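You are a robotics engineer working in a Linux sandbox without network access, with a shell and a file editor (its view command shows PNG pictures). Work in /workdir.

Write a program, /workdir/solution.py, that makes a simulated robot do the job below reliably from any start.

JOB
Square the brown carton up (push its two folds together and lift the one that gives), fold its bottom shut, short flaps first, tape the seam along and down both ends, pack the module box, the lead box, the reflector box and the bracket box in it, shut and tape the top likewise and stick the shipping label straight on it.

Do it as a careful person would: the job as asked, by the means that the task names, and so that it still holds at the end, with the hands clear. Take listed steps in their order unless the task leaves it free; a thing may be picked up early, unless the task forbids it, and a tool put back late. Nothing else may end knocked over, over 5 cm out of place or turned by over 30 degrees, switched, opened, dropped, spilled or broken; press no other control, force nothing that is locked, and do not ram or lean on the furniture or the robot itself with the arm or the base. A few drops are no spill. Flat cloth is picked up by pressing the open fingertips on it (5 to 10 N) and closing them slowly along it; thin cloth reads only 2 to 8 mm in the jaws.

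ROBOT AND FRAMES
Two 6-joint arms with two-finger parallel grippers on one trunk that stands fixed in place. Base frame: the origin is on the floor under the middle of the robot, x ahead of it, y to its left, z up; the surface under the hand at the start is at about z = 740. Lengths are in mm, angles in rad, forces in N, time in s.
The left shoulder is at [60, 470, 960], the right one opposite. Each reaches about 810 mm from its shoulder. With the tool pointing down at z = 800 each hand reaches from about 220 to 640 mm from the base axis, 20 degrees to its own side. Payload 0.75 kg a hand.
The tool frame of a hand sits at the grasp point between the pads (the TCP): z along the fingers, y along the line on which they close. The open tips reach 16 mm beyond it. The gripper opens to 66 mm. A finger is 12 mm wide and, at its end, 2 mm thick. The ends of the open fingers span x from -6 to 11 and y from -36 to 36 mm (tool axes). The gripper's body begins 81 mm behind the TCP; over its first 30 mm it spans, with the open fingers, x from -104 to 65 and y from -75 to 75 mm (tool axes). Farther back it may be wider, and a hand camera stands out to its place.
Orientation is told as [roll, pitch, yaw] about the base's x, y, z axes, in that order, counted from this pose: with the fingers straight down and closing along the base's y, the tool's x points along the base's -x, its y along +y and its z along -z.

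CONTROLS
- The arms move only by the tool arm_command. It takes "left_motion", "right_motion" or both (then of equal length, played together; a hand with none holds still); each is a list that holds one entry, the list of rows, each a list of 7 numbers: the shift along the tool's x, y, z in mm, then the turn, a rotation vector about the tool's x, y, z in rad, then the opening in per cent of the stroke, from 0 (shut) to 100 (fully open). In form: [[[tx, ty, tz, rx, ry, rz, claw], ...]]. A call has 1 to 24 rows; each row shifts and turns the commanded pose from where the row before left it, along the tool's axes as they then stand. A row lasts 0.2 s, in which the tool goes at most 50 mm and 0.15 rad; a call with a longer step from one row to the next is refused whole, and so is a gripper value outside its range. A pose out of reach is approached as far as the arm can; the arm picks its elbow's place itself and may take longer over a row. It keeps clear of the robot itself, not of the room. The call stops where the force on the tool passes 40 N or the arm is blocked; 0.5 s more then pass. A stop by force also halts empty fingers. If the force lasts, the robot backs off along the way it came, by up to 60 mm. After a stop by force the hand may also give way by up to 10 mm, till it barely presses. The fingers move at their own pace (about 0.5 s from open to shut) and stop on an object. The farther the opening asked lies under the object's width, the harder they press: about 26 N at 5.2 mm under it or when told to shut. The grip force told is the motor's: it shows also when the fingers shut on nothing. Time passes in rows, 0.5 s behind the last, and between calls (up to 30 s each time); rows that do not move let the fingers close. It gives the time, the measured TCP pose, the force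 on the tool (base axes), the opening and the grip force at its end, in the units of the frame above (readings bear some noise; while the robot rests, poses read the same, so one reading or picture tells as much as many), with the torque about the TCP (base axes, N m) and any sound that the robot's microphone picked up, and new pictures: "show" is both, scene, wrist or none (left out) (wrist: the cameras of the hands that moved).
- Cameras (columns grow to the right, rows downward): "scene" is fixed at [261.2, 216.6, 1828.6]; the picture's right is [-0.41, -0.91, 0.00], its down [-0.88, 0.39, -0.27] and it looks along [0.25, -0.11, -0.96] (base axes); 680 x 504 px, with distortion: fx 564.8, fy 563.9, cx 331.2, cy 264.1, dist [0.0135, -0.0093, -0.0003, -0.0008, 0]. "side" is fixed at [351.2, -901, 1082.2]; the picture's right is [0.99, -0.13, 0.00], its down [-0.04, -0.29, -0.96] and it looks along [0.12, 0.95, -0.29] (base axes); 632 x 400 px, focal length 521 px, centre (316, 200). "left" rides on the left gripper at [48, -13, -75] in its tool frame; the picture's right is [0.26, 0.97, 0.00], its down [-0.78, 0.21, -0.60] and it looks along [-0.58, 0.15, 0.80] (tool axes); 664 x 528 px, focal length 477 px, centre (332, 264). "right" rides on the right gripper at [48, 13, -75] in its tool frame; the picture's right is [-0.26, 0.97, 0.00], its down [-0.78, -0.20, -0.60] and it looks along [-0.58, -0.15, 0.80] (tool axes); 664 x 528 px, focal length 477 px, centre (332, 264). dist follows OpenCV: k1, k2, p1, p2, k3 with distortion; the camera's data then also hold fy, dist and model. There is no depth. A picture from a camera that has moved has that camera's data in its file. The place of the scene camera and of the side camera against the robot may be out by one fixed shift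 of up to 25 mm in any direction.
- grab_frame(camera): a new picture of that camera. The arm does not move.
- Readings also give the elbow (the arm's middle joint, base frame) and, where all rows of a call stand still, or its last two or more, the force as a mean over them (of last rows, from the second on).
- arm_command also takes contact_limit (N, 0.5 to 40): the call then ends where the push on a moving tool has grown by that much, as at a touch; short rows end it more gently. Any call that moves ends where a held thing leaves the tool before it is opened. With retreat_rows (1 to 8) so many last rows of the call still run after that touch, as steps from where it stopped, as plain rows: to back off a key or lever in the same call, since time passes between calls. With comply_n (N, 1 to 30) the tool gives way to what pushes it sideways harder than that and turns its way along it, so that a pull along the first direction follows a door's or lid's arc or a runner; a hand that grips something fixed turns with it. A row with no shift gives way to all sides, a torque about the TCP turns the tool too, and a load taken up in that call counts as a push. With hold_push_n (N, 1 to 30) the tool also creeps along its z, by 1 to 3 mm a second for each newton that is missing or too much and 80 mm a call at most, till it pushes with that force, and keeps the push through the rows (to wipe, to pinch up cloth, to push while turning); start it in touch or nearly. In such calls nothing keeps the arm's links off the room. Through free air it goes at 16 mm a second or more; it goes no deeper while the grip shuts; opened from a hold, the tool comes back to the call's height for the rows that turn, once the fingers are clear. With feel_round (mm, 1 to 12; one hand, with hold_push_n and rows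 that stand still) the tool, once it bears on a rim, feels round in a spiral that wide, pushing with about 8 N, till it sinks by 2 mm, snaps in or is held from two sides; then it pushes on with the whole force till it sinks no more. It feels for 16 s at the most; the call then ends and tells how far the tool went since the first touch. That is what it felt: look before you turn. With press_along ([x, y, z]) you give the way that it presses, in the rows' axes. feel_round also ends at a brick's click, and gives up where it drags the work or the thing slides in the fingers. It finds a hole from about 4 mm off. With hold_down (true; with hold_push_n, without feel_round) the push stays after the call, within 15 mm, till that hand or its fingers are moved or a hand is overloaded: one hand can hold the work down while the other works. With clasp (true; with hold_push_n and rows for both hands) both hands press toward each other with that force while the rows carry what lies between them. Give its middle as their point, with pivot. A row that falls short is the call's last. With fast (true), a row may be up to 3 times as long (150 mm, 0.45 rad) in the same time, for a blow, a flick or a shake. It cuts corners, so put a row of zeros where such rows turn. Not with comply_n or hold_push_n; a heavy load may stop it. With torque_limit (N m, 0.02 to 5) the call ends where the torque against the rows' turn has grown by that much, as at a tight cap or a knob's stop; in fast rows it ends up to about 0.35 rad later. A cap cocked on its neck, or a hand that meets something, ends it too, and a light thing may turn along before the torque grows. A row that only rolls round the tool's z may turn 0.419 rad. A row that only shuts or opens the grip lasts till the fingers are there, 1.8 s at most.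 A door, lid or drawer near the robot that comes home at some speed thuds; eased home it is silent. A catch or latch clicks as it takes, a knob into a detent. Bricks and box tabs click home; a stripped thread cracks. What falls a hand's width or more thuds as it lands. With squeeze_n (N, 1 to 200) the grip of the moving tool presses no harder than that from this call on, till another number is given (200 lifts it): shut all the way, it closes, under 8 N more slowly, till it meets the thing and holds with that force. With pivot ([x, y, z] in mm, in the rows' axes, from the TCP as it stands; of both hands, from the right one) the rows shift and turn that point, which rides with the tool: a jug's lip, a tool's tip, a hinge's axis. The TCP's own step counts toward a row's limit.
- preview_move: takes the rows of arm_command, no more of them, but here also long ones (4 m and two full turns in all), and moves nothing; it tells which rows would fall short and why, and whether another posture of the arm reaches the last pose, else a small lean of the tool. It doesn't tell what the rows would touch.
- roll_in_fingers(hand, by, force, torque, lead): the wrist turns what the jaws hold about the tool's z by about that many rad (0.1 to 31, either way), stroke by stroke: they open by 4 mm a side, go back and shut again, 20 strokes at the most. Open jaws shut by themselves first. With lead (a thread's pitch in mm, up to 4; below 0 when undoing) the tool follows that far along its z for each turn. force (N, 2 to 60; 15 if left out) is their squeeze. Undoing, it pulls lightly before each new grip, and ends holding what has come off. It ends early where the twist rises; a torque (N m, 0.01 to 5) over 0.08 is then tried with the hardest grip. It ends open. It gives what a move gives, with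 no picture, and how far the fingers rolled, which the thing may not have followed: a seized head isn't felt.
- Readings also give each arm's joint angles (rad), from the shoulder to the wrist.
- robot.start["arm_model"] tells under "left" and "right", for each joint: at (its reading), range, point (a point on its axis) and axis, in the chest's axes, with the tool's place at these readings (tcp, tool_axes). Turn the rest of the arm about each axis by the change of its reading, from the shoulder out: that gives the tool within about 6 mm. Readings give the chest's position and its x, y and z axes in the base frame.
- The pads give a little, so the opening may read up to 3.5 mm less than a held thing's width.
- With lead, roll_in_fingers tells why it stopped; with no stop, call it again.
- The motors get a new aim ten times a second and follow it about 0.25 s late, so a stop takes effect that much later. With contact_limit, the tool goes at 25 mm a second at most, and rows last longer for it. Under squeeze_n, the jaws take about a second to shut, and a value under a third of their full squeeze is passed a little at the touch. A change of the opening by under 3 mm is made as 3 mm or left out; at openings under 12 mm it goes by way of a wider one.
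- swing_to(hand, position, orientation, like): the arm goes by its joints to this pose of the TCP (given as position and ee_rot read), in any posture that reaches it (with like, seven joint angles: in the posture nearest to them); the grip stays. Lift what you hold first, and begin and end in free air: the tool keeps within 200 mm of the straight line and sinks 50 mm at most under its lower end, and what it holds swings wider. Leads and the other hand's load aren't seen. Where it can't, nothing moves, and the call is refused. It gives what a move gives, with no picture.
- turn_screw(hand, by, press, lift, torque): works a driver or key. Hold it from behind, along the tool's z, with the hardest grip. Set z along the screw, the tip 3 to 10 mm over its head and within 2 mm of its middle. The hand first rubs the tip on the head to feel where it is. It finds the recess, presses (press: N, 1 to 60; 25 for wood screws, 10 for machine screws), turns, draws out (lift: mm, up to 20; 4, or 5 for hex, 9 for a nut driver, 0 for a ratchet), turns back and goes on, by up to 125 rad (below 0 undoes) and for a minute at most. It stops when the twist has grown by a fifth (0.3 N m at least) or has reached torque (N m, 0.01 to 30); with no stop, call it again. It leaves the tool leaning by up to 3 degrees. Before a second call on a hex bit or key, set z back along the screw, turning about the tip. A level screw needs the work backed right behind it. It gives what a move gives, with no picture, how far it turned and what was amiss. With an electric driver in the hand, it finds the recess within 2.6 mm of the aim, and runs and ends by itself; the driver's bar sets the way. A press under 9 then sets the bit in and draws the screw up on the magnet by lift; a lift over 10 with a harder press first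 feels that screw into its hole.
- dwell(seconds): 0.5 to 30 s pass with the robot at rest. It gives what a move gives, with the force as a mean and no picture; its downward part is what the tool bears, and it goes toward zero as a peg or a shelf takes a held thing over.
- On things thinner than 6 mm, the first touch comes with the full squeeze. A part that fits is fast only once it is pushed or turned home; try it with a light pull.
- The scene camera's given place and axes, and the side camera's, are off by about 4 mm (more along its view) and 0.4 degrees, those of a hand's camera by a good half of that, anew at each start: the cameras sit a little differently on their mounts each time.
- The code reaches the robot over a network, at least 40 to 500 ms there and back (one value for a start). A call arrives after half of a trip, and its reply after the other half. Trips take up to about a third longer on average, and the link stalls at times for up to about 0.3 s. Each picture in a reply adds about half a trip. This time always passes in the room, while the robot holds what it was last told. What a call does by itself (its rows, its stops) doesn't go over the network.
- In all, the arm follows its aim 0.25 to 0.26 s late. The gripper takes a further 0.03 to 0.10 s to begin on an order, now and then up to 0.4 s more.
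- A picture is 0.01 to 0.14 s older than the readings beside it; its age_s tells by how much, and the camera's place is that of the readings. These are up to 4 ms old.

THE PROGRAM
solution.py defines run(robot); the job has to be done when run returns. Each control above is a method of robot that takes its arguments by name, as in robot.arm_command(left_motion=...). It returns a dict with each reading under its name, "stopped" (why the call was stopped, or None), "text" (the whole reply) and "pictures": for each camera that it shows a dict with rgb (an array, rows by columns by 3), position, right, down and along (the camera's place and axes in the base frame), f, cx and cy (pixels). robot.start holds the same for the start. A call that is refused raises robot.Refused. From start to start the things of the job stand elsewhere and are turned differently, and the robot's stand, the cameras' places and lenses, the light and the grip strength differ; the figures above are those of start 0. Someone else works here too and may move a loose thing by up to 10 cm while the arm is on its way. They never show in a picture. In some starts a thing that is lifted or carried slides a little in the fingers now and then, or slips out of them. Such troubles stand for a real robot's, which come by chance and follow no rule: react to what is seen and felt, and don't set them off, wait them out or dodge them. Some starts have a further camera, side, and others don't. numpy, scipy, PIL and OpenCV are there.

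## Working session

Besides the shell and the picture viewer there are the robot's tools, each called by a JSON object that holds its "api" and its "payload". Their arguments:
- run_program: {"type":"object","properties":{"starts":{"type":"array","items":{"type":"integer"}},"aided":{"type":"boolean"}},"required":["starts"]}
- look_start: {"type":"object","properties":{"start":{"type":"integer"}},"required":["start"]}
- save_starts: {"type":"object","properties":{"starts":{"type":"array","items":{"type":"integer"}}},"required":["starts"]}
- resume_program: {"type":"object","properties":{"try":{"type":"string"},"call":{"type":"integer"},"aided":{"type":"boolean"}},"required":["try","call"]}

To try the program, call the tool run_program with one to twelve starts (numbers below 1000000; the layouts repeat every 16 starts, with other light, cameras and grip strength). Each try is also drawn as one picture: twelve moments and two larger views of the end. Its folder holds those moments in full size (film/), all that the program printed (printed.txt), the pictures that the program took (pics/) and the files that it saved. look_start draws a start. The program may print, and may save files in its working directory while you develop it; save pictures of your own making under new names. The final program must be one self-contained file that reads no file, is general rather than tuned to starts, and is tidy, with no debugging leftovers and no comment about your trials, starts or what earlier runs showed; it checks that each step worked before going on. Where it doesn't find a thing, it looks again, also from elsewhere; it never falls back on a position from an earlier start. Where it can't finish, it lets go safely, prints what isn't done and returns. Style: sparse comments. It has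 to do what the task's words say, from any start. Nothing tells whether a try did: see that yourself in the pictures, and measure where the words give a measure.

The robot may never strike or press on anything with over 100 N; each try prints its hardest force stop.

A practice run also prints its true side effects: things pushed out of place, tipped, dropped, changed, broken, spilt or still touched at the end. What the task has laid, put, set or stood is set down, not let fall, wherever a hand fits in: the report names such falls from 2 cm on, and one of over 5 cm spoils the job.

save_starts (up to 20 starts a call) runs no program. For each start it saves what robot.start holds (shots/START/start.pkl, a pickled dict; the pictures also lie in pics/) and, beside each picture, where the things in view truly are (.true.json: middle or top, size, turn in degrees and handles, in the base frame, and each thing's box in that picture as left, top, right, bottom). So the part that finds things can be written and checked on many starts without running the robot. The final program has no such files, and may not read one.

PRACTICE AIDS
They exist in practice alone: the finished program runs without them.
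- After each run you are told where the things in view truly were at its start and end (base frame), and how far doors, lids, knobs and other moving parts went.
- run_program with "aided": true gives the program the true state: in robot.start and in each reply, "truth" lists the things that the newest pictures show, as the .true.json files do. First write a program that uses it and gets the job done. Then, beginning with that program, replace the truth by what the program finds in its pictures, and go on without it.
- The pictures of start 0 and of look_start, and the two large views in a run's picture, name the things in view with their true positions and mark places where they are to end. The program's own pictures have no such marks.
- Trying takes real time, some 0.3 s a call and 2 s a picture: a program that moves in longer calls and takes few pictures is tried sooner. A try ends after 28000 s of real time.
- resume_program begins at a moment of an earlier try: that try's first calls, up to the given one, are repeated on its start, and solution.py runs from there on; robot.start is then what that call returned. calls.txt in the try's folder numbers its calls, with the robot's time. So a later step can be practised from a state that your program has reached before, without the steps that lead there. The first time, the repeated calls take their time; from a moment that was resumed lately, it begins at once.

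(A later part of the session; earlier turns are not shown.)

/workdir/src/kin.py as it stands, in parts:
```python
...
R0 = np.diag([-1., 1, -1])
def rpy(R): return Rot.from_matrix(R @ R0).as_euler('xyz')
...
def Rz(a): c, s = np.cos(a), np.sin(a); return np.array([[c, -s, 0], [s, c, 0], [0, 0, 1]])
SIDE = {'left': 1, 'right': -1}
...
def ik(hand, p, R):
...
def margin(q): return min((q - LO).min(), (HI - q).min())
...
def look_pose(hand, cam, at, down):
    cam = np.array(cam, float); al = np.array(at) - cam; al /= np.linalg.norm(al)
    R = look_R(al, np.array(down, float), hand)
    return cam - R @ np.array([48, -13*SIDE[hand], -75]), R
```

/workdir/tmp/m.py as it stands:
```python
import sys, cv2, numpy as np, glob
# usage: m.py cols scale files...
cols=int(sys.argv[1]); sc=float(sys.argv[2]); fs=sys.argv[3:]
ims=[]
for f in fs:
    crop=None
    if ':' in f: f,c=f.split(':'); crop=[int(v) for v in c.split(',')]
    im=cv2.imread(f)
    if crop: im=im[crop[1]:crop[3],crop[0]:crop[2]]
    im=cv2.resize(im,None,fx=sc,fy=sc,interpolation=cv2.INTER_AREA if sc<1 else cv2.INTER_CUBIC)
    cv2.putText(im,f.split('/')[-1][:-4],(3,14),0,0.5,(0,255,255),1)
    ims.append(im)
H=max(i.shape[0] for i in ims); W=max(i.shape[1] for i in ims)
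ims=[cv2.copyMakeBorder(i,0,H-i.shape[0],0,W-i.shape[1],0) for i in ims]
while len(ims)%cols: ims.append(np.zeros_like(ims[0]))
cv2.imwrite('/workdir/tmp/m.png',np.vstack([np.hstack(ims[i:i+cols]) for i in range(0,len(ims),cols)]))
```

```bash
cd /workdir; head -46 runs/004_start1/printed.txt | cut -c1-170; ls runs/004_start1/pics/*png; P=runs/004_start1/pics; python3 - <<'E'
import cv2,glob,numpy as np
fs=sorted(glob.glob('/workdir/runs/004_start1/pics/0[1-9]*png'))
cv2.imwrite('/workdir/tmp/m.png',np.hstack([cv2.imread(f)[::-1,::-1] for f in fs]))
E
```

```text
swing t 1.2 cmd [ 450. -100.  900.] err [-1.   0.3 -2.2] rot [-0.1  0.4  0. ] dq [-0.   0.4 -0.1  0.2  0.1 -0. ] F [2.9, 2.7, 3.0] None
[0. 0. 0.] t 2.3 cmd [ 450. -100.  900.] err [-0.7 -0.4 -4.3] rot [-0.4  0.4  0. ] dq [-0.   0.6 -0.1  0.   0.1 -0.1] F [-2.5, -1.6, 1.5] None
[0. 0. 0.] t 3.3 cmd [ 450. -100.  900.] err [-0.7 -0.5 -4.6] rot [-0.4  0.4  0. ] dq [-0.   0.6 -0.   0.   0.1 -0.1] F [-1.7, -2.2, 2.2] None
[0. 0. 0.] t 4.4 cmd [ 450. -100.  900.] err [-0.8 -0.6 -4.8] rot [-0.4  0.4  0. ] dq [-0.   0.6 -0.   0.   0.1 -0.1] F [-2.8, -1.2, 1.1] None
[ 0.  0. 40.] t 5.5 cmd [ 450. -100.  940.] err [ -3.2  -3.3 -21.7] rot [-1.6  1.7 -0.1] dq [-0.   1.6  1.5  0.  -0.7 -0. ] F [-7.2, -5.2, -4.0] None
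[0. 0. 0.] t 6.5 cmd [ 450. -100.  940.] err [ -2.8  -3.  -20.3] rot [-1.5  1.6 -0.1] dq [-0.   1.6  1.2  0.  -0.5 -0. ] F [-6.3, -5.8, -4.1] None
[0. 0. 0.] t 7.6 cmd [ 450. -100.  940.] err [ -2.6  -2.9 -19.9] rot [-1.5  1.5 -0.1] dq [-0.   1.5  1.1  0.  -0.5 -0. ] F [-4.8, -5.7, -2.7] None
[0. 0. 0.] t 8.8 cmd [ 450. -100.  940.] err [ -2.3  -2.7 -19.3] rot [-1.5  1.5 -0.1] dq [-0.   1.5  1.1  0.  -0.5 -0. ] F [-4.9, -4.7, -2.9] None
[ 0.  0. -5.] t 9.9 cmd [ 450. -100.  935.] err [ -1.5  -2.  -14.2] rot [-1.2  1.3  0. ] dq [-0.   1.4  0.2  0.   0.1 -0.1] F [4.9, 4.2, 1.1] None
[ 0.  0. -5.] t 10.9 cmd [ 450. -100.  930.] err [ -1.   -1.3 -11.8] rot [-1.1  1.1  0. ] dq [-0.   1.4 -0.1  0.   0.3 -0.1] F [7.4, 6.2, 2.3] None
[ 0.  0. -5.] t 12.0 cmd [ 450. -100.  925.] err [ -1.   -1.3 -11.7] rot [-1.  1.  0.] dq [-0.   1.3 -0.1  0.   0.2 -0.1] F [7.0, 5.6, 2.5] None
[ 0.  0. -5.] t 13.0 cmd [ 450. -100.  920.] err [-0.9 -0.8 -8.9] rot [-0.9  0.9  0. ] dq [-0.   1.2 -0.3  0.   0.4 -0.1] F [5.0, 3.3, 2.8] None
[ 0.  0. -5.] t 14.0 cmd [ 450. -100.  915.] err [-0.8 -0.8 -8.8] rot [-0.8  0.8  0. ] dq [-0.   1.  -0.2  0.   0.2 -0.1] F [6.7, 5.8, 2.4] None
[ 0.  0. -5.] t 15.1 cmd [ 450. -100.  910.] err [-1.3 -1.1 -7.7] rot [-0.8  0.8  0. ] dq [-0.   1.  -0.   0.   0.3 -0.1] F [5.2, 5.0, 3.2] None
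[  0.   0. -40.] t 16.1 cmd [ 450. -100.  870.] err [-1.1 -0.7 -1.5] rot [-0.4  0.3  0.1] dq [-0.   0.3 -0.2  0.   0.4 -0.1] F [3.2, 2.1, 2.5] None
[0. 0. 0.] t 17.1 cmd [ 450. -100.  870.] err [-0.9 -0.7 -2.4] rot [-0.4  0.3  0.1] dq [-0.   0.3 -0.1  0.   0.3 -0.1] F [2.4, 2.3, 3.3] None
[0. 0. 0.] t 18.2 cmd [ 450. -100.  870.] err [-1.  -0.9 -2.8] rot [-0.4  0.4  0.1] dq [-0.   0.4 -0.   0.   0.3 -0.1] F [1.8, 2.0, 3.5] None
[0. 0. 5.] t 19.2 cmd [ 450. -100.  875.] err [-2.4 -2.1 -7.6] rot [-0.7  0.7  0. ] dq [-0.   0.7  0.4  0.  -0.  -0.1] F [-7.0, -6.9, -1.3] None
[0. 0. 5.] t 20.3 cmd [ 450. -100.  880.] err [ -3.1  -3.1 -11.6] rot [-1.  1.  0.] dq [-0.   0.9  0.6  0.  -0.1 -0.1] F [-8.8, -8.2, -2.3] None
[0. 0. 5.] t 21.3 cmd [ 450. -100.  885.] err [ -3.   -2.9 -13.3] rot [-1.1  1.1  0. ] dq [-0.   1.2  0.5  0.  -0.1 -0.1] F [-8.9, -7.8, -2.7] None
[0. 0. 5.] t 22.4 cmd [ 450. -100.  890.] err [ -3.2  -3.3 -16.2] rot [-1.3  1.3  0. ] dq [-0.   1.4  0.7  0.  -0.1 -0.1] F [-7.6, -7.9, -2.1] None
[0. 0. 5.] t 23.4 cmd [ 450. -100.  895.] err [ -3.8  -3.8 -19.4] rot [-1.5  1.5  0. ] dq [-0.   1.6  0.9  0.  -0.4 -0.1] F [-5.1, -4.8, -3.1] None
[0. 0. 5.] t 24.4 cmd [ 450. -100.  900.] err [ -3.2  -3.2 -19.7] rot [-1.6  1.6  0. ] dq [-0.   1.8  0.6  0.  -0.2 -0.1] F [-6.1, -5.4, -2.9] None
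[40.  0.  0.] t 25.5 cmd [ 490. -100.  900.] err [-5.  -0.8 -9.1] rot [-0.8  0.8  0. ] dq [ 0.3  0.   1.7  0.  -0.6  0.3] F [-13.0, -11.5, -1.9] None
[-5.  0.  0.] t 26.6 cmd [ 485. -100.  900.] err [ -2.   -2.  -17.3] rot [-1.4  1.4  0. ] dq [-0.   1.9 -0.1  0.   0.3 -0.1] F [10.7, 7.7, 1.5] None
[-5.  0.  0.] t 27.6 cmd [ 480. -100.  900.] err [ -2.5  -2.8 -27.8] rot [-2.   2.2  0.1] dq [-0.1  3.1 -0.5  0.   0.4 -0.2] F [15.2, 12.5, -0.1] None
[-5.  0.  0.] t 28.7 cmd [ 475. -100.  900.] err [ -2.8  -2.9 -26.8] rot [-2.1  2.2  0.2] dq [-0.   3.  -0.4  0.   0.5 -0.1] F [15.0, 12.1, -0.2] None
[-40.   0.   0.] t 29.7 cmd [ 435. -100.  900.] err [ -0.5  -2.5 -23.8] rot [-2.   2.   0.1] dq [-0.1  3.2 -0.9  0.   0.6 -0.3] F [11.2, 11.4, -1.2] None
[ 0. 40.  0.] t 30.8 cmd [435. -60. 900.] err [-1.  -4.8 -8.7] rot [-0.8  0.7  0.1] dq [-0.2  0.2  1.4  0.  -0.5 -0.5] F [-10.4, -11.4, -2.0] None
[ 0. -5.  0.] t 31.8 cmd [435. -65. 900.] err [-1.   0.4 -9.6] rot [-0.9  0.8  0.1] dq [ 0.1  1.5 -0.9  0.   0.6  0. ] F [6.1, 6.1, 2.8] None
[ 0. -5.  0.] t 32.8 cmd [435. -70. 900.] err [ -3.1  -0.7 -21.4] rot [-1.9  1.6  0. ] dq [ 0.1  2.5 -0.5  0.   0.5  0.1] F [10.5, 11.7, 0.8] None
[ 0. -5.  0.] t 33.9 cmd [435. -75. 900.] err [ -3.8  -1.4 -26.5] rot [-2.2  2.   0. ] dq [ 0.2  3.1 -0.5  0.   0.4  0.1] F [11.5, 12.6, -0.3] None
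[  0. -80.   0.] t 34.9 cmd [ 435. -155.  900.] err [ -1.1   0.2 -21.6] rot [-1.7  1.9 -0.1] dq [ 0.2  3.2 -1.1  0.   0.5  0.2] F [9.7, 8.2, -0.2] None
dwell t 40.5 cmd [ 435. -155.  900.] err [ -2.3  -1.9 -21.8] rot [-1.8  2.  -0.1] dq [ 0.1  2.8 -0.3 -0.1  0.2  0.1] F [6.5, 5.9, -1.4] None
[ 0.  0. 40.] t 41.6 cmd [ 435. -155.  940.] err [ -2.5  -2.9 -27.1] rot [-2.1  2.3 -0.1] dq [-0.   2.8  0.7 -0.1 -0.3 -0. ] F [-1.9, -1.6, -4.3] None
dwell t 47.2 cmd [ 435. -155.  940.] err [ -1.8  -2.4 -24. ] rot [-1.9  2.1 -0.1] dq [-0.   2.7  0.4 -0.1 -0.1 -0. ] F [1.4, -0.2, -3.3] None
dwell t 57.9 cmd [ 435. -155.  940.] err [ -1.1  -1.9 -20.6] rot [-1.7  1.8 -0.1] dq [-0.   2.4  0.1 -0.1 -0.1 -0. ] F [1.9, 2.6, -1.6] None
[   0.    0. -100.] t 59.3 cmd [ 435. -155.  840.] err [-1.  -0.2 -2. ] rot [-0.3  0.3  0.1] dq [ 0.1  0.4 -0.2  0.   0.3 -0. ] F [2.7, 1.5, 2.5] None
[   0.    0. -120.] t 63.6 cmd [ 435. -155.  720.] err [-1.4  0.4 39.5] rot [-0.1  0.3  0.4] dq [ 0.1 -4.8  0.4  0.2  4.7 -0.4] F [-1.6, -0.9, 2.5] stopped in row 15 (rig
[0. 0. 0.] t 64.6 cmd [ 435. -155.  720.] err [-1.4  0.4 39.6] rot [-0.1  0.3  0.4] dq [ 0.1 -4.8  0.4  0.2  4.7 -0.4] F [-0.4, -1.2, 1.4] None
[0. 0. 0.] t 65.7 cmd [ 435. -155.  720.] err [-1.4  0.3 39.6] rot [-0.1  0.3  0.4] dq [ 0.1 -4.8  0.4  0.2  4.7 -0.4] F [-1.6, -0.5, 1.9] None
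[ 0.  0. 40.] t 66.7 cmd [ 435. -155.  760.] err [-5.5 -4.2 25.8] rot [-1.1  1.5  0.2] dq [-0.  -2.8 -0.1  0.2  4.9 -0.3] F [-0.9, -1.4, -4.3] None
[0. 0. 0.] t 67.8 cmd [ 435. -155.  760.] err [-5.5 -4.2 26.3] rot [-1.1  1.5  0.2] dq [ 0.1 -3.  -0.3  0.2  5.1 -0.3] F [-1.2, 0.2, -3.9] None
time: 57.9
left_position: [420.8, 426.0, 1040.1]
left_ee_rot: [0.007, 0.01, -0.002]
runs/004_start1/pics/000_left.png
runs/004_start1/pics/000_right.png
runs/004_start1/pics/000_scene.png
runs/004_start1/pics/000_side.png
runs/004_start1/pics/057_right.png
runs/004_start1/pics/059_left.png
runs/004_start1/pics/063_right.png
```

View /workdir/tmp/m.png

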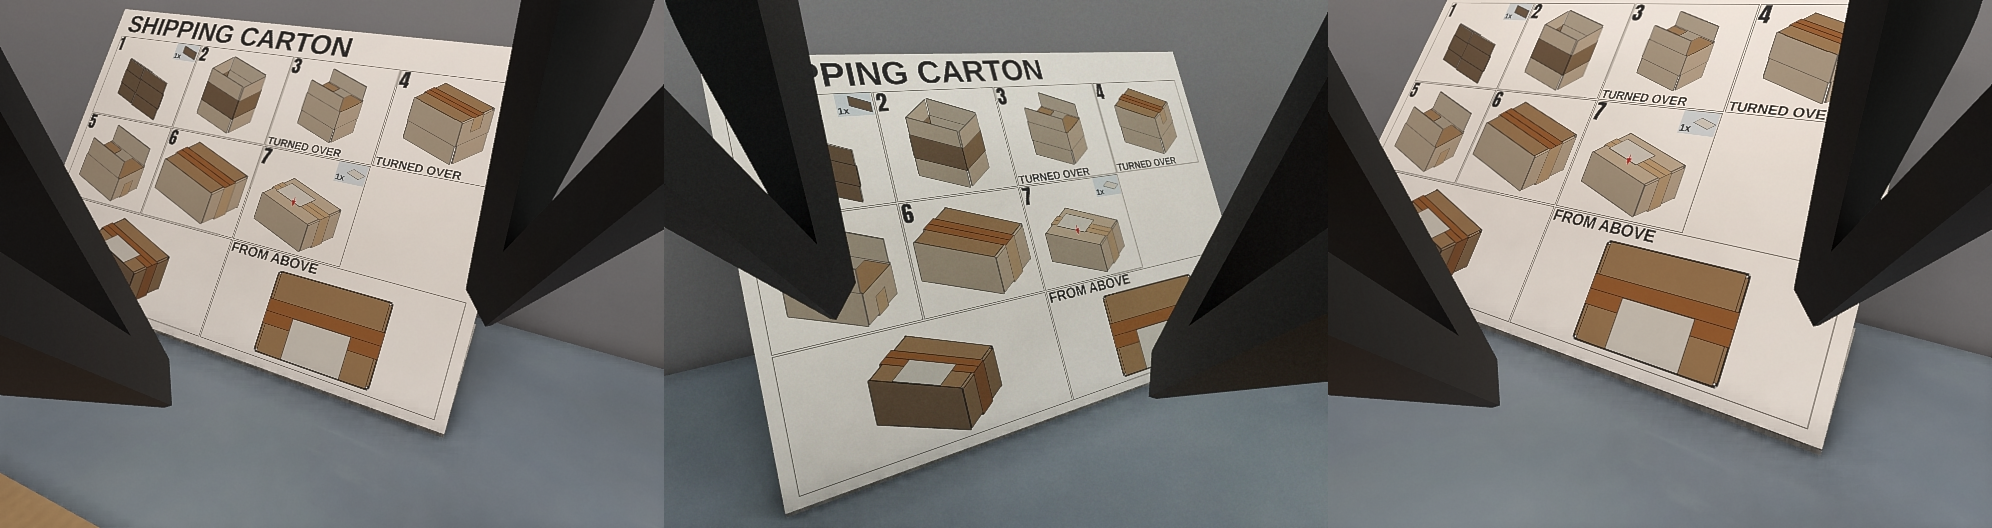

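```bash
cd /workdir; cat > tmp/truecam.py <<'E'
import sys; sys.path.insert(0,'/workdir/src')
from kin import *
import json, pickle, cv2
from scipy.optimize import least_squares
def corners(t):
    if 'size' in t and 'centre' in t and t['name'].endswith(('box','label','feeder')):
        s=np.array(t['size'])/2
        P=np.array([[a,b,c] for a in(-1,1) for b in(-1,1) for c in(-1,1)])*s
        return P@Rz(np.radians(t['yaw'])).T+t['centre']
    if t['name'].endswith('flap') or t['name'].endswith('wall'):
        ax=np.array(t['axis'],float); ax/=np.linalg.norm(ax); c=np.array(t['centre']); d=c-t['pivot']; L=np.linalg.norm(d); d/=L
        n=np.cross(ax,d)
        long='front' in t['name'] or 'back' in t['name']
        if t['name'].endswith('flap'): return None
        else: s=[50.5,110 if long else 75,1.5]
        return np.array([c+a*s[0]*ax+b*s[1]*d+e*s[2]*n for a in(-1,1) for b in(-1,1) for e in(-1,1)])
def proj(c,P,x=np.zeros(6)):
    R=Rot.from_rotvec(x[3:]).as_matrix()@np.array([c['right'],c['down'],c['along']]).T
    Q=(P-(np.array(c['position'])+x[:3]))@R
    u=Q[:,:2]/Q[:,2:]
    if 'dist' in c:
        k=c['dist']; r2=(u**2).sum(1,keepdims=True); xx,yy=u[:,:1],u[:,1:]
        u=u*(1+k[0]*r2+k[1]*r2**2)+np.hstack([2*k[2]*xx*yy+k[3]*(r2+2*xx**2),k[2]*(r2+2*yy**2)+2*k[3]*xx*yy])
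    return u*[c['f'],c.get('fy',c['f'])]+[c['cx'],c['cy']]
def fit(c,things,W,H):
    obs=[(corners(t),np.array(t['box'],float)) for t in things if 'box' in t and corners(t) is not None]
    def res(x):
        r=[]
        for P,b in obs:
            u=proj(c,P,x); m=np.r_[u.min(0),u.max(0)]
            ok=(b>0)&(b<[W-1,H-1,W-1,H-1]) if False else np.array([b[0]>0,b[1]>0,b[2]<W-1,b[3]<H-1])
            r+=list((m-b)[ok])
        return np.r_[r,x[:3]/100,x[3:]]
    s=least_squares(res,np.zeros(6),loss='soft_l1'); return s.x,s.fun[:-6]
if __name__=='__main__':
  for s in range(16):
    d=pickle.load(open(f'shots/{s}/start.pkl','rb'))
    for cam in ['scene','left','right']:
        c=d['pictures'][cam]; T=json.load(open(f'shots/{s}/pics/000_{cam}.true.json'))['things']
        x,r=fit(c,T,c['rgb'].shape[1],c['rgb'].shape[0])
        g=np.array([[430,50,745.]])
        if cam=='scene':
            e=(proj(c,g,x)-proj(c,g))[0]*np.linalg.norm(g-c['position'])/c['f']
        else:
            e=x[:3]+Rot.from_rotvec(x[3:]).apply(np.array(d[cam+'_position'])-c['position'])-(np.array(d[cam+'_position'])-c['position'])
        if len(r)>=9: print(s,cam,len(r),'rms %.1f'%np.std(r),x[:3],np.degrees(x[3:]),e)
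E
python3 tmp/truecam.py
```

```text
0 scene 28 rms 4.3 [ 23.6 -15.4  12.5] [0.7 2.1 0.1] [ -8.7 -12.2]
0 left 12 rms 7.6 [-9.7  6.   1.6] [-4.5  0.6 -2.9] [-10.1  -2.3   0.5]
0 right 9 rms 7.2 [ 19.6 -13.2  13.4] [-1.3  1.7 -1.2] [ 17.1 -15.9  12.4]
1 scene 32 rms 1.0 [-17.6   4.6  -9.4] [ 0.6 -0.7 -0.3] [14.8 -6.5]
1 left 18 rms 4.3 [-5.2 -2.3 -0.8] [ 1.6  1.1 -0.4] [-6.6 -0.4 -1.3]
2 scene 28 rms 7.6 [32.3  5.1  5.8] [-0.7  1.5 -0.5] [-15.7   4.7]
2 left 19 rms 19.7 [-1.9 -4.1  5.9] [-0.3 -2.   2.3] [ 0.2 -2.5  7.5]
3 scene 28 rms 2.1 [  4.8 -14.2  -8.2] [-0.1  0.2  0.3] [-11.7   8. ]
3 left 10 rms 4.0 [-15.3  45.9 -21.2] [-12.   -2.5  -0.3] [-12.   29.9 -20. ]
4 scene 28 rms 6.6 [ -8.2 -19.6  -4.6] [ 0.4 -0.7  0.5] [-3.3  9.8]
4 left 14 rms 5.2 [ 2.7 -5.9 -0.6] [ 1.7 -0.5  0. ] [ 3.3 -3.7  0.2]
4 right 11 rms 9.0 [ 33.2 -90.7   0. ] [10.1  1.4  7.3] [ 31.8 -71.4  -1.7]
5 scene 28 rms 9.1 [ 24.4 -50.5   7.9] [3.  0.9 0.7] [11.5  3.4]
5 left 18 rms 26.3 [ 2.6 14.4  9.5] [-4.2  2.3 -1. ] [-0.3  8.1  7. ]
6 scene 32 rms 4.5 [-14.4   4.9 -11.7] [ 0.3 -0.8  0.4] [12.9  3.5]
6 left 16 rms 2.6 [3.1 4.7 2.5] [-2.6  1.5  2.2] [0.7 2.9 0.8]
7 scene 32 rms 11.7 [-58.4  17.  -18.5] [-1.3 -2.2 -0.1] [-12.9 -15.1]
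7 left 15 rms 4.0 [ 0.2 15.5  4.6] [-6.6  0.3  1.2] [-0.4  7.6  3.3]
8 scene 32 rms 2.5 [-4.6 -1.  -1.8] [ 0.4 -0.2 -0.2] [ 2.2 -5.4]
8 left 21 rms 3.8 [-1.7 -3.3 -3.7] [ 1.5 -3.  -1.7] [ 2.6 -2.8 -0.8]
9 scene 32 rms 3.9 [ 3.7  4.8 -2.7] [ 0.4 -0.1  0.3] [ 8.5 10.8]
9 left 16 rms 7.6 [ 7.9  5.2 -0.5] [-0.3  2.2 -2.6] [ 5.4  2.7 -2.3]
10 scene 24 rms 5.3 [ -9.2 -14.1 -16.6] [ 0.1 -0.4  0.2] [-13.1  -5.5]
10 left 22 rms 21.6 [-10.6   1.6   2.7] [-2.2 -0.2 -0.7] [-10.2  -1.8   2.4]
11 scene 28 rms 5.1 [  4.1 -28.    2.3] [0.5 1.1 0.3] [-23.8 -11.6]
11 left 21 rms 35.4 [8.2 1.1 1.7] [ 3.8 -0.6 -2.1] [9.5 4.3 3.2]
12 scene 28 rms 2.5 [55.4  4.9 18.6] [0.1 3.2 0.1] [ 3.7 -6.8]
12 left 17 rms 2.1 [ 5.5 -3.3  4.1] [ 0.4 -0.5  0.6] [ 6.  -2.3  4.6]
13 scene 32 rms 1.0 [ -9.3   3.3 -11.1] [-0.  -0.1 -0.2] [ 4.5 -8. ]
13 left 14 rms 11.4 [39.5 16.8 25.9] [-3.8 10.  -0.2] [25.6 11.3 18.3]
14 scene 28 rms 1.4 [-5.2  7.7 -8. ] [0.2 0.  0.1] [11.6 -6.2]
14 left 19 rms 13.6 [29.5  4.2 46. ] [-2.6  6.6  0.7] [20.3  1.2 40.6]
15 scene 32 rms 3.2 [16.1 -0.9 -2.1] [ 0.8  0.3 -0.5] [15.   2.8]
15 left 17 rms 5.3 [ 3.8  4.8 -0.3] [-1.1  2.8 -4. ] [ 0.8  0.2 -2.8]
15 right 10 rms 7.5 [-73.8   5.1 -50.4] [ 0.1 -9.5 -4.2] [-63.3   1.3 -41.9]
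```

```bash
cd /workdir; cat > tmp/e2.py <<'E'
import pickle
def run(robot):
    T = {t['name']: t for t in robot.start['truth']}
    c = np.array(T['brown carton back wall']['pivot'], float)*0.5 + (np.array(T['brown carton left wall']['centre'])*2 - T['brown carton left wall']['pivot'])*0.5
    rng = np.random.default_rng(0)
    out = []
    def swing(h, p, R, q):
        return robot.swing_to(hand=h, position=list(map(float,p)), orientation=rpy(R).tolist(), like=np.insert(q,2,0).tolist())
    for h in ['left', 'right']:
        s = SIDE[h]
        o = 'left' if h == 'right' else 'right'
        p = np.array([330, -500*s, 1000.]); swing(o, p, R0, ik(o, p, R0)[0])
        n = 0
        while n < 22:
            cam = np.array([rng.uniform(280, 560), c[1] + s*rng.uniform(-120, 300), rng.uniform(930, 1130)])
            at = c + rng.normal(0, 25, 3)*[1,1,0]
            a = rng.uniform(-np.pi, np.pi)
            p, R = look_pose(h, cam, at, [np.cos(a), np.sin(a), 0])
            qs = [q for q in ik(h, p, R) if margin(q) > 0.15 and abs(q[3]) < 1.7]
            if not qs or p[2] < 860 or R[2,2] > -0.3 or np.linalg.norm(cam-at) < 270: continue
            try: r = swing(h, p, R, qs[0])
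            except robot.Refused as e: print(e); continue
            robot.dwell(seconds=0.5)
            r = robot.grab_frame(camera=h)
            out.append((h, r)); n += 1
    out.append(('scene', robot.grab_frame(camera='scene')))
    pickle.dump((robot.start, out), open('data.pkl', 'wb'))
E
cat src/kin.py tmp/e2.py > solution.py
```

```text
(no output)
```

{"api": "run_program", "payload": {"starts": [1,17,13], "aided": true}}

```text
start 1: the program ran to its end; ended at 172 s after 136 calls; force stops 0; side effects: none; picture: runs/005_start1/film.png
truly, at the start (base frame, mm): brown carton middle [475.0, 155.0, 742.0], turned -90.0 degrees; module box middle [365.0, 415.0, 758.0], turned -88.0 degrees; brown carton inside top [430.0, 155.0, 818.0], turned -90.0 degrees; lead box middle [509.0, 433.0, 755.0], turned -116.0 degrees; reflector box middle [497.0, 560.0, 751.0], turned -174.0 degrees; bracket box middle [362.0, -408.0, 756.0], turned 43.0 degrees; shipping label middle [605.0, 370.0, 815.0], turned -90.0 degrees; brown carton back bottom flap middle [386.0, 5.0, 751.0], turned to 0.0 degrees (shut 90.0, open 0.0); brown carton back wall middle [475.0, 5.0, 751.0], turned to 178.0 degrees (shut 90.0, open 0.0); brown carton front bottom flap middle [386.0, 155.0, 742.0], turned to 0.0 degrees (shut 90.0, open 0.0); brown carton left bottom flap middle [390.0, 190.0, 748.0], turned to 0.0 degrees (shut 90.0, open 0.0); label feeder middle [631.0, 370.0, 777.0], turned -90.0 degrees; brown carton left wall middle [475.0, 190.0, 748.0], turned to 2.0 degrees (shut 90.0, open 0.0); brown carton back top flap middle [564.0, 5.0, 751.0], turned to 0.0 degrees (shut 90.0, open 0.0); red tape gun middle [504.0, -209.0, 769.0],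 turned 0.0 degrees; brown carton left top flap middle [560.0, 190.0, 748.0], turned to 0.0 degrees (shut 90.0, open 0.0)
truly, at the end (base frame, mm): brown carton middle [475.0, 155.0, 742.0], turned -90.0 degrees; module box middle [365.0, 415.0, 758.0], turned -88.0 degrees; brown carton inside top [430.0, 155.0, 818.0], turned -90.0 degrees; lead box middle [509.0, 433.0, 755.0], turned -116.0 degrees; reflector box middle [497.0, 560.0, 751.0], turned -174.0 degrees; bracket box middle [362.0, -408.0, 756.0], turned 43.0 degrees; shipping label middle [605.0, 370.0, 815.0], turned -90.0 degrees; red tape gun middle [504.0, -209.0, 769.0], turned 0.0 degrees; brown carton right bottom flap middle [390.0, -30.0, 744.0], turned to -0.0 degrees (shut 90.0, open 0.0); brown carton right wall middle [475.0, -30.0, 744.0], turned to 2.0 degrees (shut 90.0, open 0.0); brown carton back bottom flap middle [386.0, 5.0, 751.0], turned to 0.0 degrees (shut 90.0, open 0.0); brown carton back wall middle [475.0, 5.0, 751.0], turned to 178.0 degrees (shut 90.0, open 0.0); brown carton right top flap middle [560.0, -30.0, 744.0], turned to -0.0 degrees (shut 90.0, open 0.0); brown carton back top flap middle [564.0, 5.0, 751.0], turned to 0.0 degrees (shut 90.0, open 0.0); label feeder middle [631.0, 370.0, 777.0], turned -90.0 degrees; brown carton left bottom flap middle [390.0, 190.0, 748.0], turned to 0.0 degrees (shut 90.0, open 0.0)
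truly, parts that move: brown carton back bottom flap turns from 90 (shut) to 0 (open) degrees: 0 at the start, 0 to 0 on the way, 0 at the end; brown carton back wall turns from 90 (shut) to 0 (open) degrees: 178 at the start, 178 to 178 on the way, 178 at the end; brown carton front bottom flap turns from 90 (shut) to 0 (open) degrees: 0 at the start, 0 to 0 on the way, 0 at the end; brown carton left bottom flap turns from 90 (shut) to 0 (open) degrees: 0 at the start, 0 to 0 on the way, 0 at the end; brown carton left wall turns from 90 (shut) to 0 (open) degrees: 2 at the start, 2 to 2 on the way, 2 at the end; brown carton back top flap turns from 90 (shut) to 0 (open) degrees: 0 at the start, 0 to 0 on the way, 0 at the end; brown carton left top flap turns from 90 (shut) to 0 (open) degrees: 0 at the start, 0 to 0 on the way, 0 at the end; brown carton front top flap turns from 90 (shut) to 0 (open) degrees: 0 at the start, 0 to 0 on the way, 0 at the end
it found no way there; nothing moved

start 17: the program ran to its end; ended at 165 s after 135 calls; force stops 0; side effects: none; picture: runs/005_start17/film.png
truly, at the start (base frame, mm): brown carton middle [475.0, 155.0, 742.0], turned -90.0 degrees; module box middle [365.0, 415.0, 758.0], turned -88.0 degrees; brown carton inside top [430.0, 155.0, 818.0], turned -90.0 degrees; lead box middle [509.0, 433.0, 755.0], turned -116.0 degrees; reflector box middle [497.0, 560.0, 751.0], turned -174.0 degrees; bracket box middle [362.0, -408.0, 756.0], turned 43.0 degrees; shipping label middle [605.0, 370.0, 815.0], turned -90.0 degrees; brown carton back bottom flap middle [386.0, 5.0, 751.0], turned to 0.0 degrees (shut 90.0, open 0.0); brown carton back wall middle [475.0, 5.0, 751.0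], turned to 178.0 degrees (shut 90.0, open 0.0); brown carton front bottom flap middle [386.0, 155.0, 742.0], turned to 0.0 degrees (shut 90.0, open 0.0); brown carton left bottom flap middle [390.0, 190.0, 748.0], turned to 0.0 degrees (shut 90.0, open 0.0); brown carton left wall middle [475.0, 190.0, 748.0], turned to 2.0 degrees (shut 90.0, open 0.0); brown carton back top flap middle [564.0, 5.0, 751.0], turned to 0.0 degrees (shut 90.0, open 0.0); label feeder middle [631.0, 370.0, 777.0], turned -90.0 degrees; red tape gun middle [504.0, -209.0, 769.0], turned 0.0 degrees; brown carton left top flap middle [560.0, 190.0, 748.0], turned to 0.0 degrees (shut 90.0, open 0.0)
truly, at the end (base frame, mm): brown carton middle [475.0, 155.0, 742.0], turned -90.0 degrees; module box middle [365.0, 415.0, 758.0], turned -88.0 degrees; brown carton inside top [430.0, 155.0, 818.0], turned -90.0 degrees; lead box middle [509.0, 433.0, 755.0], turned -116.0 degrees; reflector box middle [497.0, 560.0, 751.0], turned -174.0 degrees; bracket box middle [362.0, -408.0, 756.0], turned 43.0 degrees; shipping label middle [605.0, 370.0, 815.0], turned -90.0 degrees; brown carton back bottom flap middle [386.0, 5.0, 751.0], turned to 0.0 degrees (shut 90.0, open 0.0); brown carton front bottom flap middle [386.0, 155.0, 742.0], turned to 0.0 degrees (shut 90.0, open 0.0); brown carton left bottom flap middle [390.0, 190.0, 748.0], turned to 0.0 degrees (shut 90.0, open 0.0); brown carton back wall middle [475.0, 5.0, 751.0], turned to 178.0 degrees (shut 90.0, open 0.0); brown carton left wall middle [475.0, 190.0, 748.0], turned to 2.0 degrees (shut 90.0, open 0.0); brown carton back top flap middle [564.0, 5.0, 751.0], turned to 0.0 degrees (shut 90.0, open 0.0); brown carton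 front top flap middle [564.0, 155.0, 742.0], turned to 0.0 degrees (shut 90.0, open 0.0); brown carton left top flap middle [560.0, 190.0, 748.0], turned to 0.0 degrees (shut 90.0, open 0.0); red tape gun middle [504.0, -209.0, 769.0], turned 0.0 degrees
truly, parts that move: brown carton back bottom flap turns from 90 (shut) to 0 (open) degrees: 0 at the start, 0 to 0 on the way, 0 at the end; brown carton back wall turns from 90 (shut) to 0 (open) degrees: 178 at the start, 178 to 178 on the way, 178 at the end; brown carton front bottom flap turns from 90 (shut) to 0 (open) degrees: 0 at the start, 0 to 0 on the way, 0 at the end; brown carton left bottom flap turns from 90 (shut) to 0 (open) degrees: 0 at the start, 0 to 0 on the way, 0 at the end; brown carton left wall turns from 90 (shut) to 0 (open) degrees: 2 at the start, 2 to 2 on the way, 2 at the end; brown carton back top flap turns from 90 (shut) to 0 (open) degrees: 0 at the start, 0 to 0 on the way, 0 at the end; brown carton left top flap turns from 90 (shut) to 0 (open) degrees: 0 at the start, 0 to 0 on the way, 0 at the end; brown carton front top flap turns from 90 (shut) to 0 (open) degrees: 0 at the start, 0 to 0 on the way, 0 at the end

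start 13: the program ran to its end; ended at 180 s after 135 calls; force stops 0; side effects: none; picture: runs/005_start13/film.png
truly, at the start (base frame, mm): brown carton middle [425.0, 55.0, 742.0], turned -90.0 degrees; module box middle [305.0, 272.0, 758.0], turned -105.0 degrees; brown carton inside top [380.0, 55.0, 818.0], turned -90.0 degrees; lead box middle [445.0, 244.0, 755.0], turned 174.0 degrees; reflector box middle [401.0, 463.0, 751.0], turned 10.0 degrees; bracket box middle [419.0, -461.0, 756.0], turned 79.0 degrees; shipping label middle [555.0, 270.0, 815.0], turned -90.0 degrees; brown carton back bottom flap middle [336.0, -95.0, 751.0], turned to 0.0 degrees (shut 90.0, open 0.0); brown carton front bottom flap middle [336.0, 55.0, 742.0], turned to 0.0 degrees (shut 90.0, open 0.0); brown carton right bottom flap middle [340.0, -130.0, 744.0], turned to -0.0 degrees (shut 90.0, open 0.0); brown carton left bottom flap middle [340.0, 90.0, 748.0], turned to 0.0 degrees (shut 90.0, open 0.0); label feeder middle [581.0, 270.0, 777.0], turned -90.0 degrees; brown carton back wall middle [425.0, -95.0, 751.0], turned to 178.0 degrees (shut 90.0, open 0.0); brown carton right wall middle [425.0, -130.0, 744.0], turned to 2.0 degrees (shut 90.0, open 0.0); brown carton left wall middle [425.0, 90.0, 748.0], turned to 2.0 degrees (shut 90.0, open 0.0); brown carton back top flap middle [514.0, -95.0, 751.0], turned to 0.0 degrees (shut 90.0, open 0.0)
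truly, at the end (base frame, mm): module box middle [305.0, 272.0, 758.0], turned -105.0 degrees; brown carton inside top [380.0, 55.0, 818.0], turned -90.0 degrees; lead box middle [445.0, 244.0, 755.0], turned 174.0 degrees; reflector box middle [401.0, 463.0, 751.0], turned 10.0 degrees; bracket box middle [419.0, -461.0, 756.0], turned 79.0 degrees; shipping label middle [555.0, 270.0, 815.0], turned -90.0 degrees; brown carton back bottom flap middle [336.0, -95.0, 751.0], turned to 0.0 degrees (shut 90.0, open 0.0); brown carton front bottom flap middle [336.0, 55.0, 742.0], turned to 0.0 degrees (shut 90.0, open 0.0); brown carton left bottom flap middle [340.0, 90.0, 748.0], turned to 0.0 degrees (shut 90.0, open 0.0); brown carton back wall middle [425.0, -95.0, 751.0], turned to 178.0 degrees (shut 90.0, open 0.0); brown carton left wall middle [425.0, 90.0, 748.0], turned to 2.0 degrees (shut 90.0, open 0.0); brown carton right bottom flap middle [340.0, -130.0, 744.0], turned to -0.0 degrees (shut 90.0, open 0.0); brown carton right wall middle [425.0, -130.0, 744.0], turned to 2.0 degrees (shut 90.0, open 0.0); brown carton back top flap middle [514.0, -95.0, 751.0], turned to 0.0 degrees (shut 90.0, open 0.0); brown carton front top flap middle [514.0, 55.0, 742.0], turned to 0.0 degrees (shut 90.0, open 0.0); brown carton left top flap middle [510.0, 90.0, 748.0], turned to 0.0 degrees (shut 90.0, open 0.0)
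truly, parts that move: brown carton back bottom flap turns from 90 (shut) to 0 (open) degrees: 0 at the start, 0 to 0 on the way, 0 at the end; brown carton front bottom flap turns from 90 (shut) to 0 (open) degrees: 0 at the start, 0 to 0 on the way, 0 at the end; brown carton right bottom flap turns from 90 (shut) to 0 (open) degrees: -0 at the start, -0 to -0 on the way, -0 at the end; brown carton left bottom flap turns from 90 (shut) to 0 (open) degrees: 0 at the start, 0 to 0 on the way, 0 at the end; brown carton back wall turns from 90 (shut) to 0 (open) degrees: 178 at the start, 178 to 178 on the way, 178 at the end; brown carton right wall turns from 90 (shut) to 0 (open) degrees: 2 at the start, 2 to 2 on the way, 2 at the end; brown carton left wall turns from 90 (shut) to 0 (open) degrees: 2 at the start, 2 to 2 on the way, 2 at the end; brown carton back top flap turns from 90 (shut) to 0 (open) degrees: 0 at the start, 0 to 0 on the way, 0 at the end
```

```bash
cd /workdir; F=$(ls runs/005_start1/pics/*png | sed -n '6p;10p;14p;28p;33p;40p'); python3 tmp/m.py 3 0.9 $F
```

```text
(no output)
```

View /workdir/tmp/m.png

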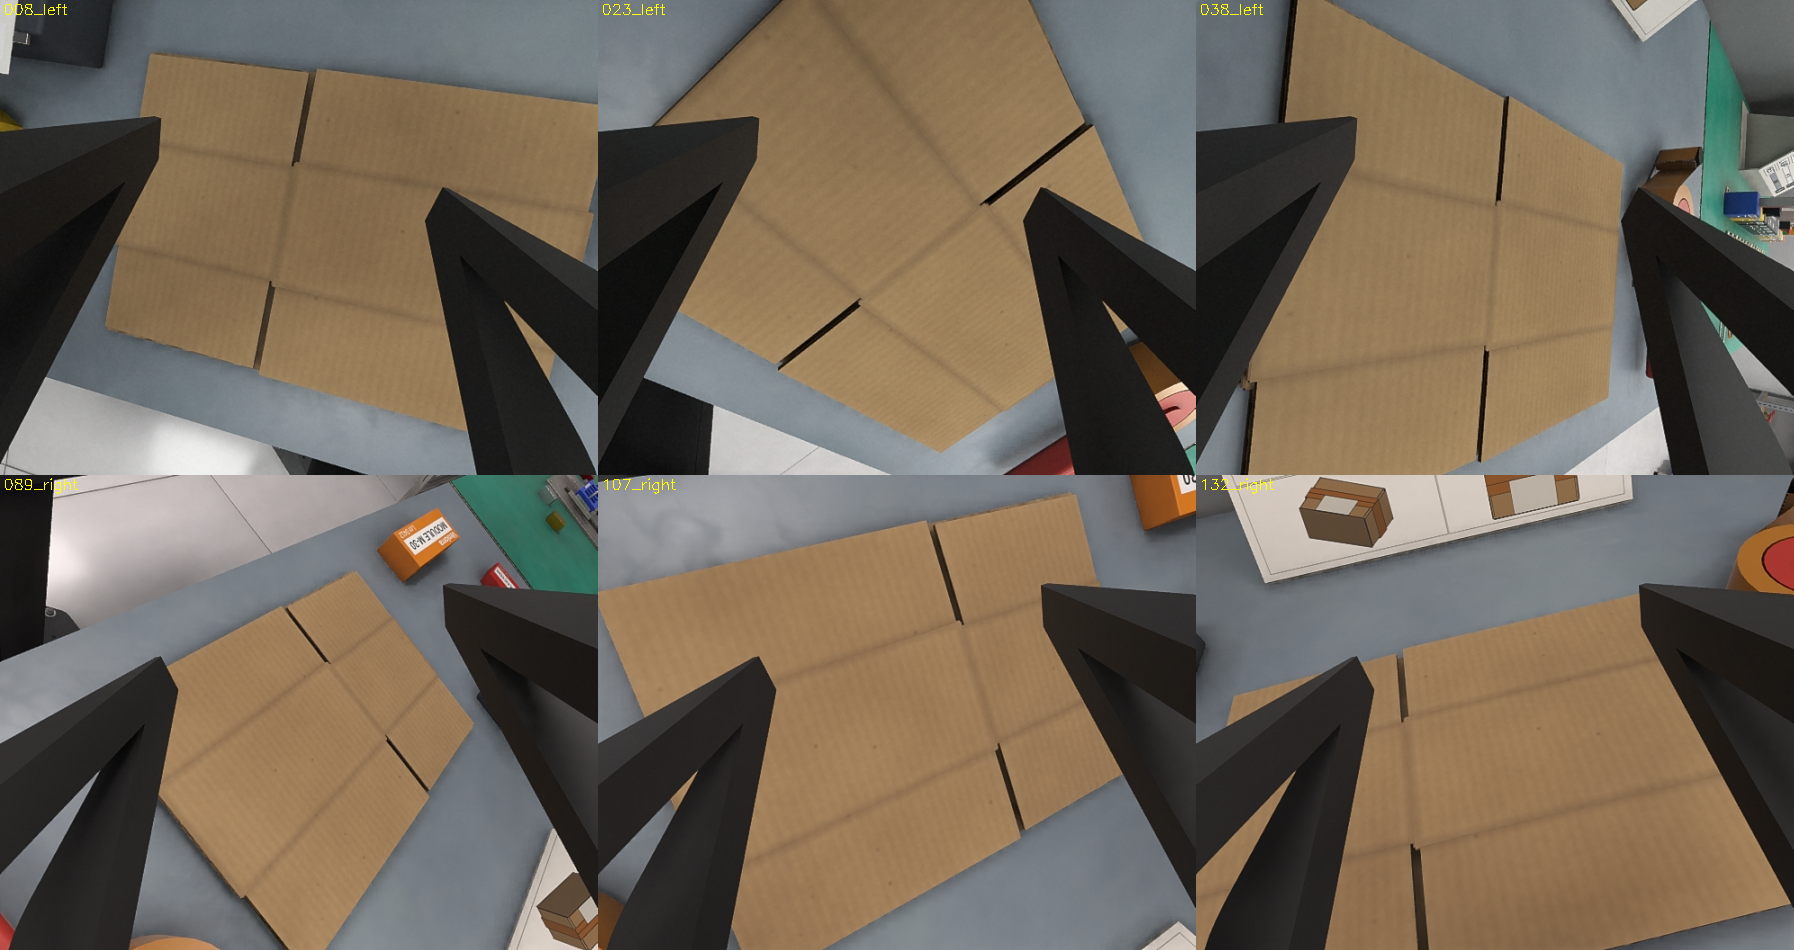

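```bash
cd /workdir; cat > tmp/calib1.py <<'E'
import sys; sys.path.insert(0,'/workdir/src'); sys.path.insert(0,'/workdir/tmp')
from kin import *
import pickle, cv2
from truecam import proj
from scipy.optimize import least_squares
from scipy.ndimage import gaussian_filter1d as g1
def model(c):
    S=[]
    def add(a,b,kind,n):
        a=np.array(a,float);b=np.array(b,float)
        for t in np.linspace(0,1,n): S.append((a+(b-a)*t+[c[0],c[1],0],(b-a)/np.linalg.norm(b-a),kind))
    # edges ordered counter-clockwise seen from above (inside on the left)
    add([126.5,-250,751.5],[126.5,-50,751.5],0,14); add([126.5,-30,743],[126.5,100,743],1,9)
    add([-126.5,-50,751.5],[-126.5,-250,751.5],0,14); add([-126.5,100,743],[-126.5,-30,743],1,9)
    add([120,107,745],[58,107,745],2,5); add([-58,107,745],[-120,107,745],2,5); add([42,110,746],[-42,110,746],3,6)
    add([-120,-257,751.5],[-58,-257,751.5],4,5); add([58,-257,751.5],[120,-257,751.5],4,5); add([-42,-260,751.5],[42,-260,751.5],5,6)
    add([56,-40,751],[116,-40,751],6,6); add([-116,-40,751],[-56,-40,751],6,6); add([-40,-40,751],[40,-40,751],7,6)
    for s in (1,-1):
        add([50.5*s,-250,752],[50.5*s,-50,752],8,12); add([47*s,-30,751],[47*s,100,747],9,9)
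    return [np.array(v) for v in zip(*S)]
def fitcam(pic,M,show=None):
    P,D,K=M
    im=pic['rgb'].astype(np.float32); L=im.sum(2)
    tan=(im[...,0]-im[...,2])/(L+40)
    dark=cv2.morphologyEx((L<170).astype(np.uint8),cv2.MORPH_OPEN,np.ones((15,15)))
    dark=cv2.dilate(dark,np.ones((9,9))).astype(np.float32)
    lum=np.log(L+30)
    x=np.zeros(6)
    for reach,lines in [(70,0),(50,0),(30,0),(16,1),(8,1),(6,1)]:
        u=proj(pic,P,x); t=proj(pic,P+D,x)-u; sc=np.linalg.norm(t,axis=1); t/=sc[:,None]
        n=np.c_[t[:,1],-t[:,0]]
        s=np.arange(-reach-8,reach+9)
        def prof(I,b=0):
            o=0
            for k in (-4,-2,0,2,4):
                g=(u[:,None]+n[:,None]*s[None,:,None]+t[:,None]*k).astype(np.float32)
                o=o+cv2.remap(I,g[...,0],g[...,1],cv2.INTER_LINEAR,borderValue=b)
            return o/5
        bad=prof(dark,1)>0; bad=cv2.dilate(bad.astype(np.uint8),np.ones((1,7)))>0
        e=g1(prof(tan),1.5,axis=1,order=1); v=g1(prof(lum),3,axis=1,order=2)
        sco=np.where((K<6)[:,None],e/0.02,v/0.0008); sco[bad]=0; sco[:,:8]=0; sco[:,-8:]=0
        i=sco.argmax(1).clip(1,len(s)-2); a=np.arange(len(P)); y0,y1,y2=sco[a,i-1],sco[a,i],sco[a,i+1]
        off=s[i]+0.5*(y0-y2)/(y0-2*y1+y2-1e-9)
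        ok=(y1>1)&(y0>0)&(y2>0)&((K<6)|(lines>0))
        q=u+n*off[:,None]
        f=lambda x: np.r_[((proj(pic,P[ok],x)-q[ok])*n[ok]).sum(1),x[:3]/(8 if not lines else 30),x[3:]*10]
        r=least_squares(f,x,loss='soft_l1',f_scale=max(1,reach/10)); x=r.x
    if show:
        I=pic['rgb'][...,::-1].copy()
        for a in proj(pic,P,x): cv2.circle(I,tuple(int(v) for v in a),1,(0,0,255),-1)
        for a in q[ok]: cv2.circle(I,tuple(int(v) for v in a),3,(0,255,0),1)
        cv2.imwrite(show,I)
    return x,r.fun[:-6],K[ok],(P[ok],q[ok],n[ok]),sc[ok]
if __name__=='__main__':
  np.set_printoptions(precision=1)
  allr={}
  for run,c in [('005_start1',(475,155)),('005_start17',(475,155)),('005_start13',(425,55))]:
    st,out=pickle.load(open(f'runs/{run}/data.pkl','rb')); M=model(c); res=[]
    for i,(h,r) in enumerate(out):
        pic=r['pictures'][h]
        x,f,K,obs,sc=fitcam(pic,M,f'tmp/c{i}.png')
        for k,e,s in zip(K,f,sc): allr.setdefault(k,[]).append(e/s)
        if h=='scene': print(h,x[:3],np.degrees(x[3:]),len(f),np.std(f)); res.append((h,None,x,obs,{k:v for k,v in pic.items() if k!='rgb'},np.std(f))); continue
        d=np.array(r[h+'_position'])-pic['position']
        e=x[:3]+Rot.from_rotvec(x[3:]).apply(d)-d
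        q=np.delete(r[h+'_joint angles'],2)
        if run=='005_start1' and i%2==0: print(h,len(f),'%.1f'%np.std(f),'tcp',e,'rot',np.degrees(x[3:]),'q',q)
        res.append((h,q,x,obs,{k:v for k,v in pic.items() if k!='rgb'},np.std(f)))
    pickle.dump(res,open(f'tmp/{run}.pkl','wb'))
  print({int(k):round(float(np.median(v)),2) for k,v in sorted(allr.items())})
E
python3 tmp/calib1.py
```

```text
Traceback (most recent call last):
  File "/workdir/tmp/calib1.py", line 64, in <module>
    d=np.array(r[h+'_position'])-pic['position']
               ~^^^^^^^^^^^^^^^
KeyError: 'left_position'
```

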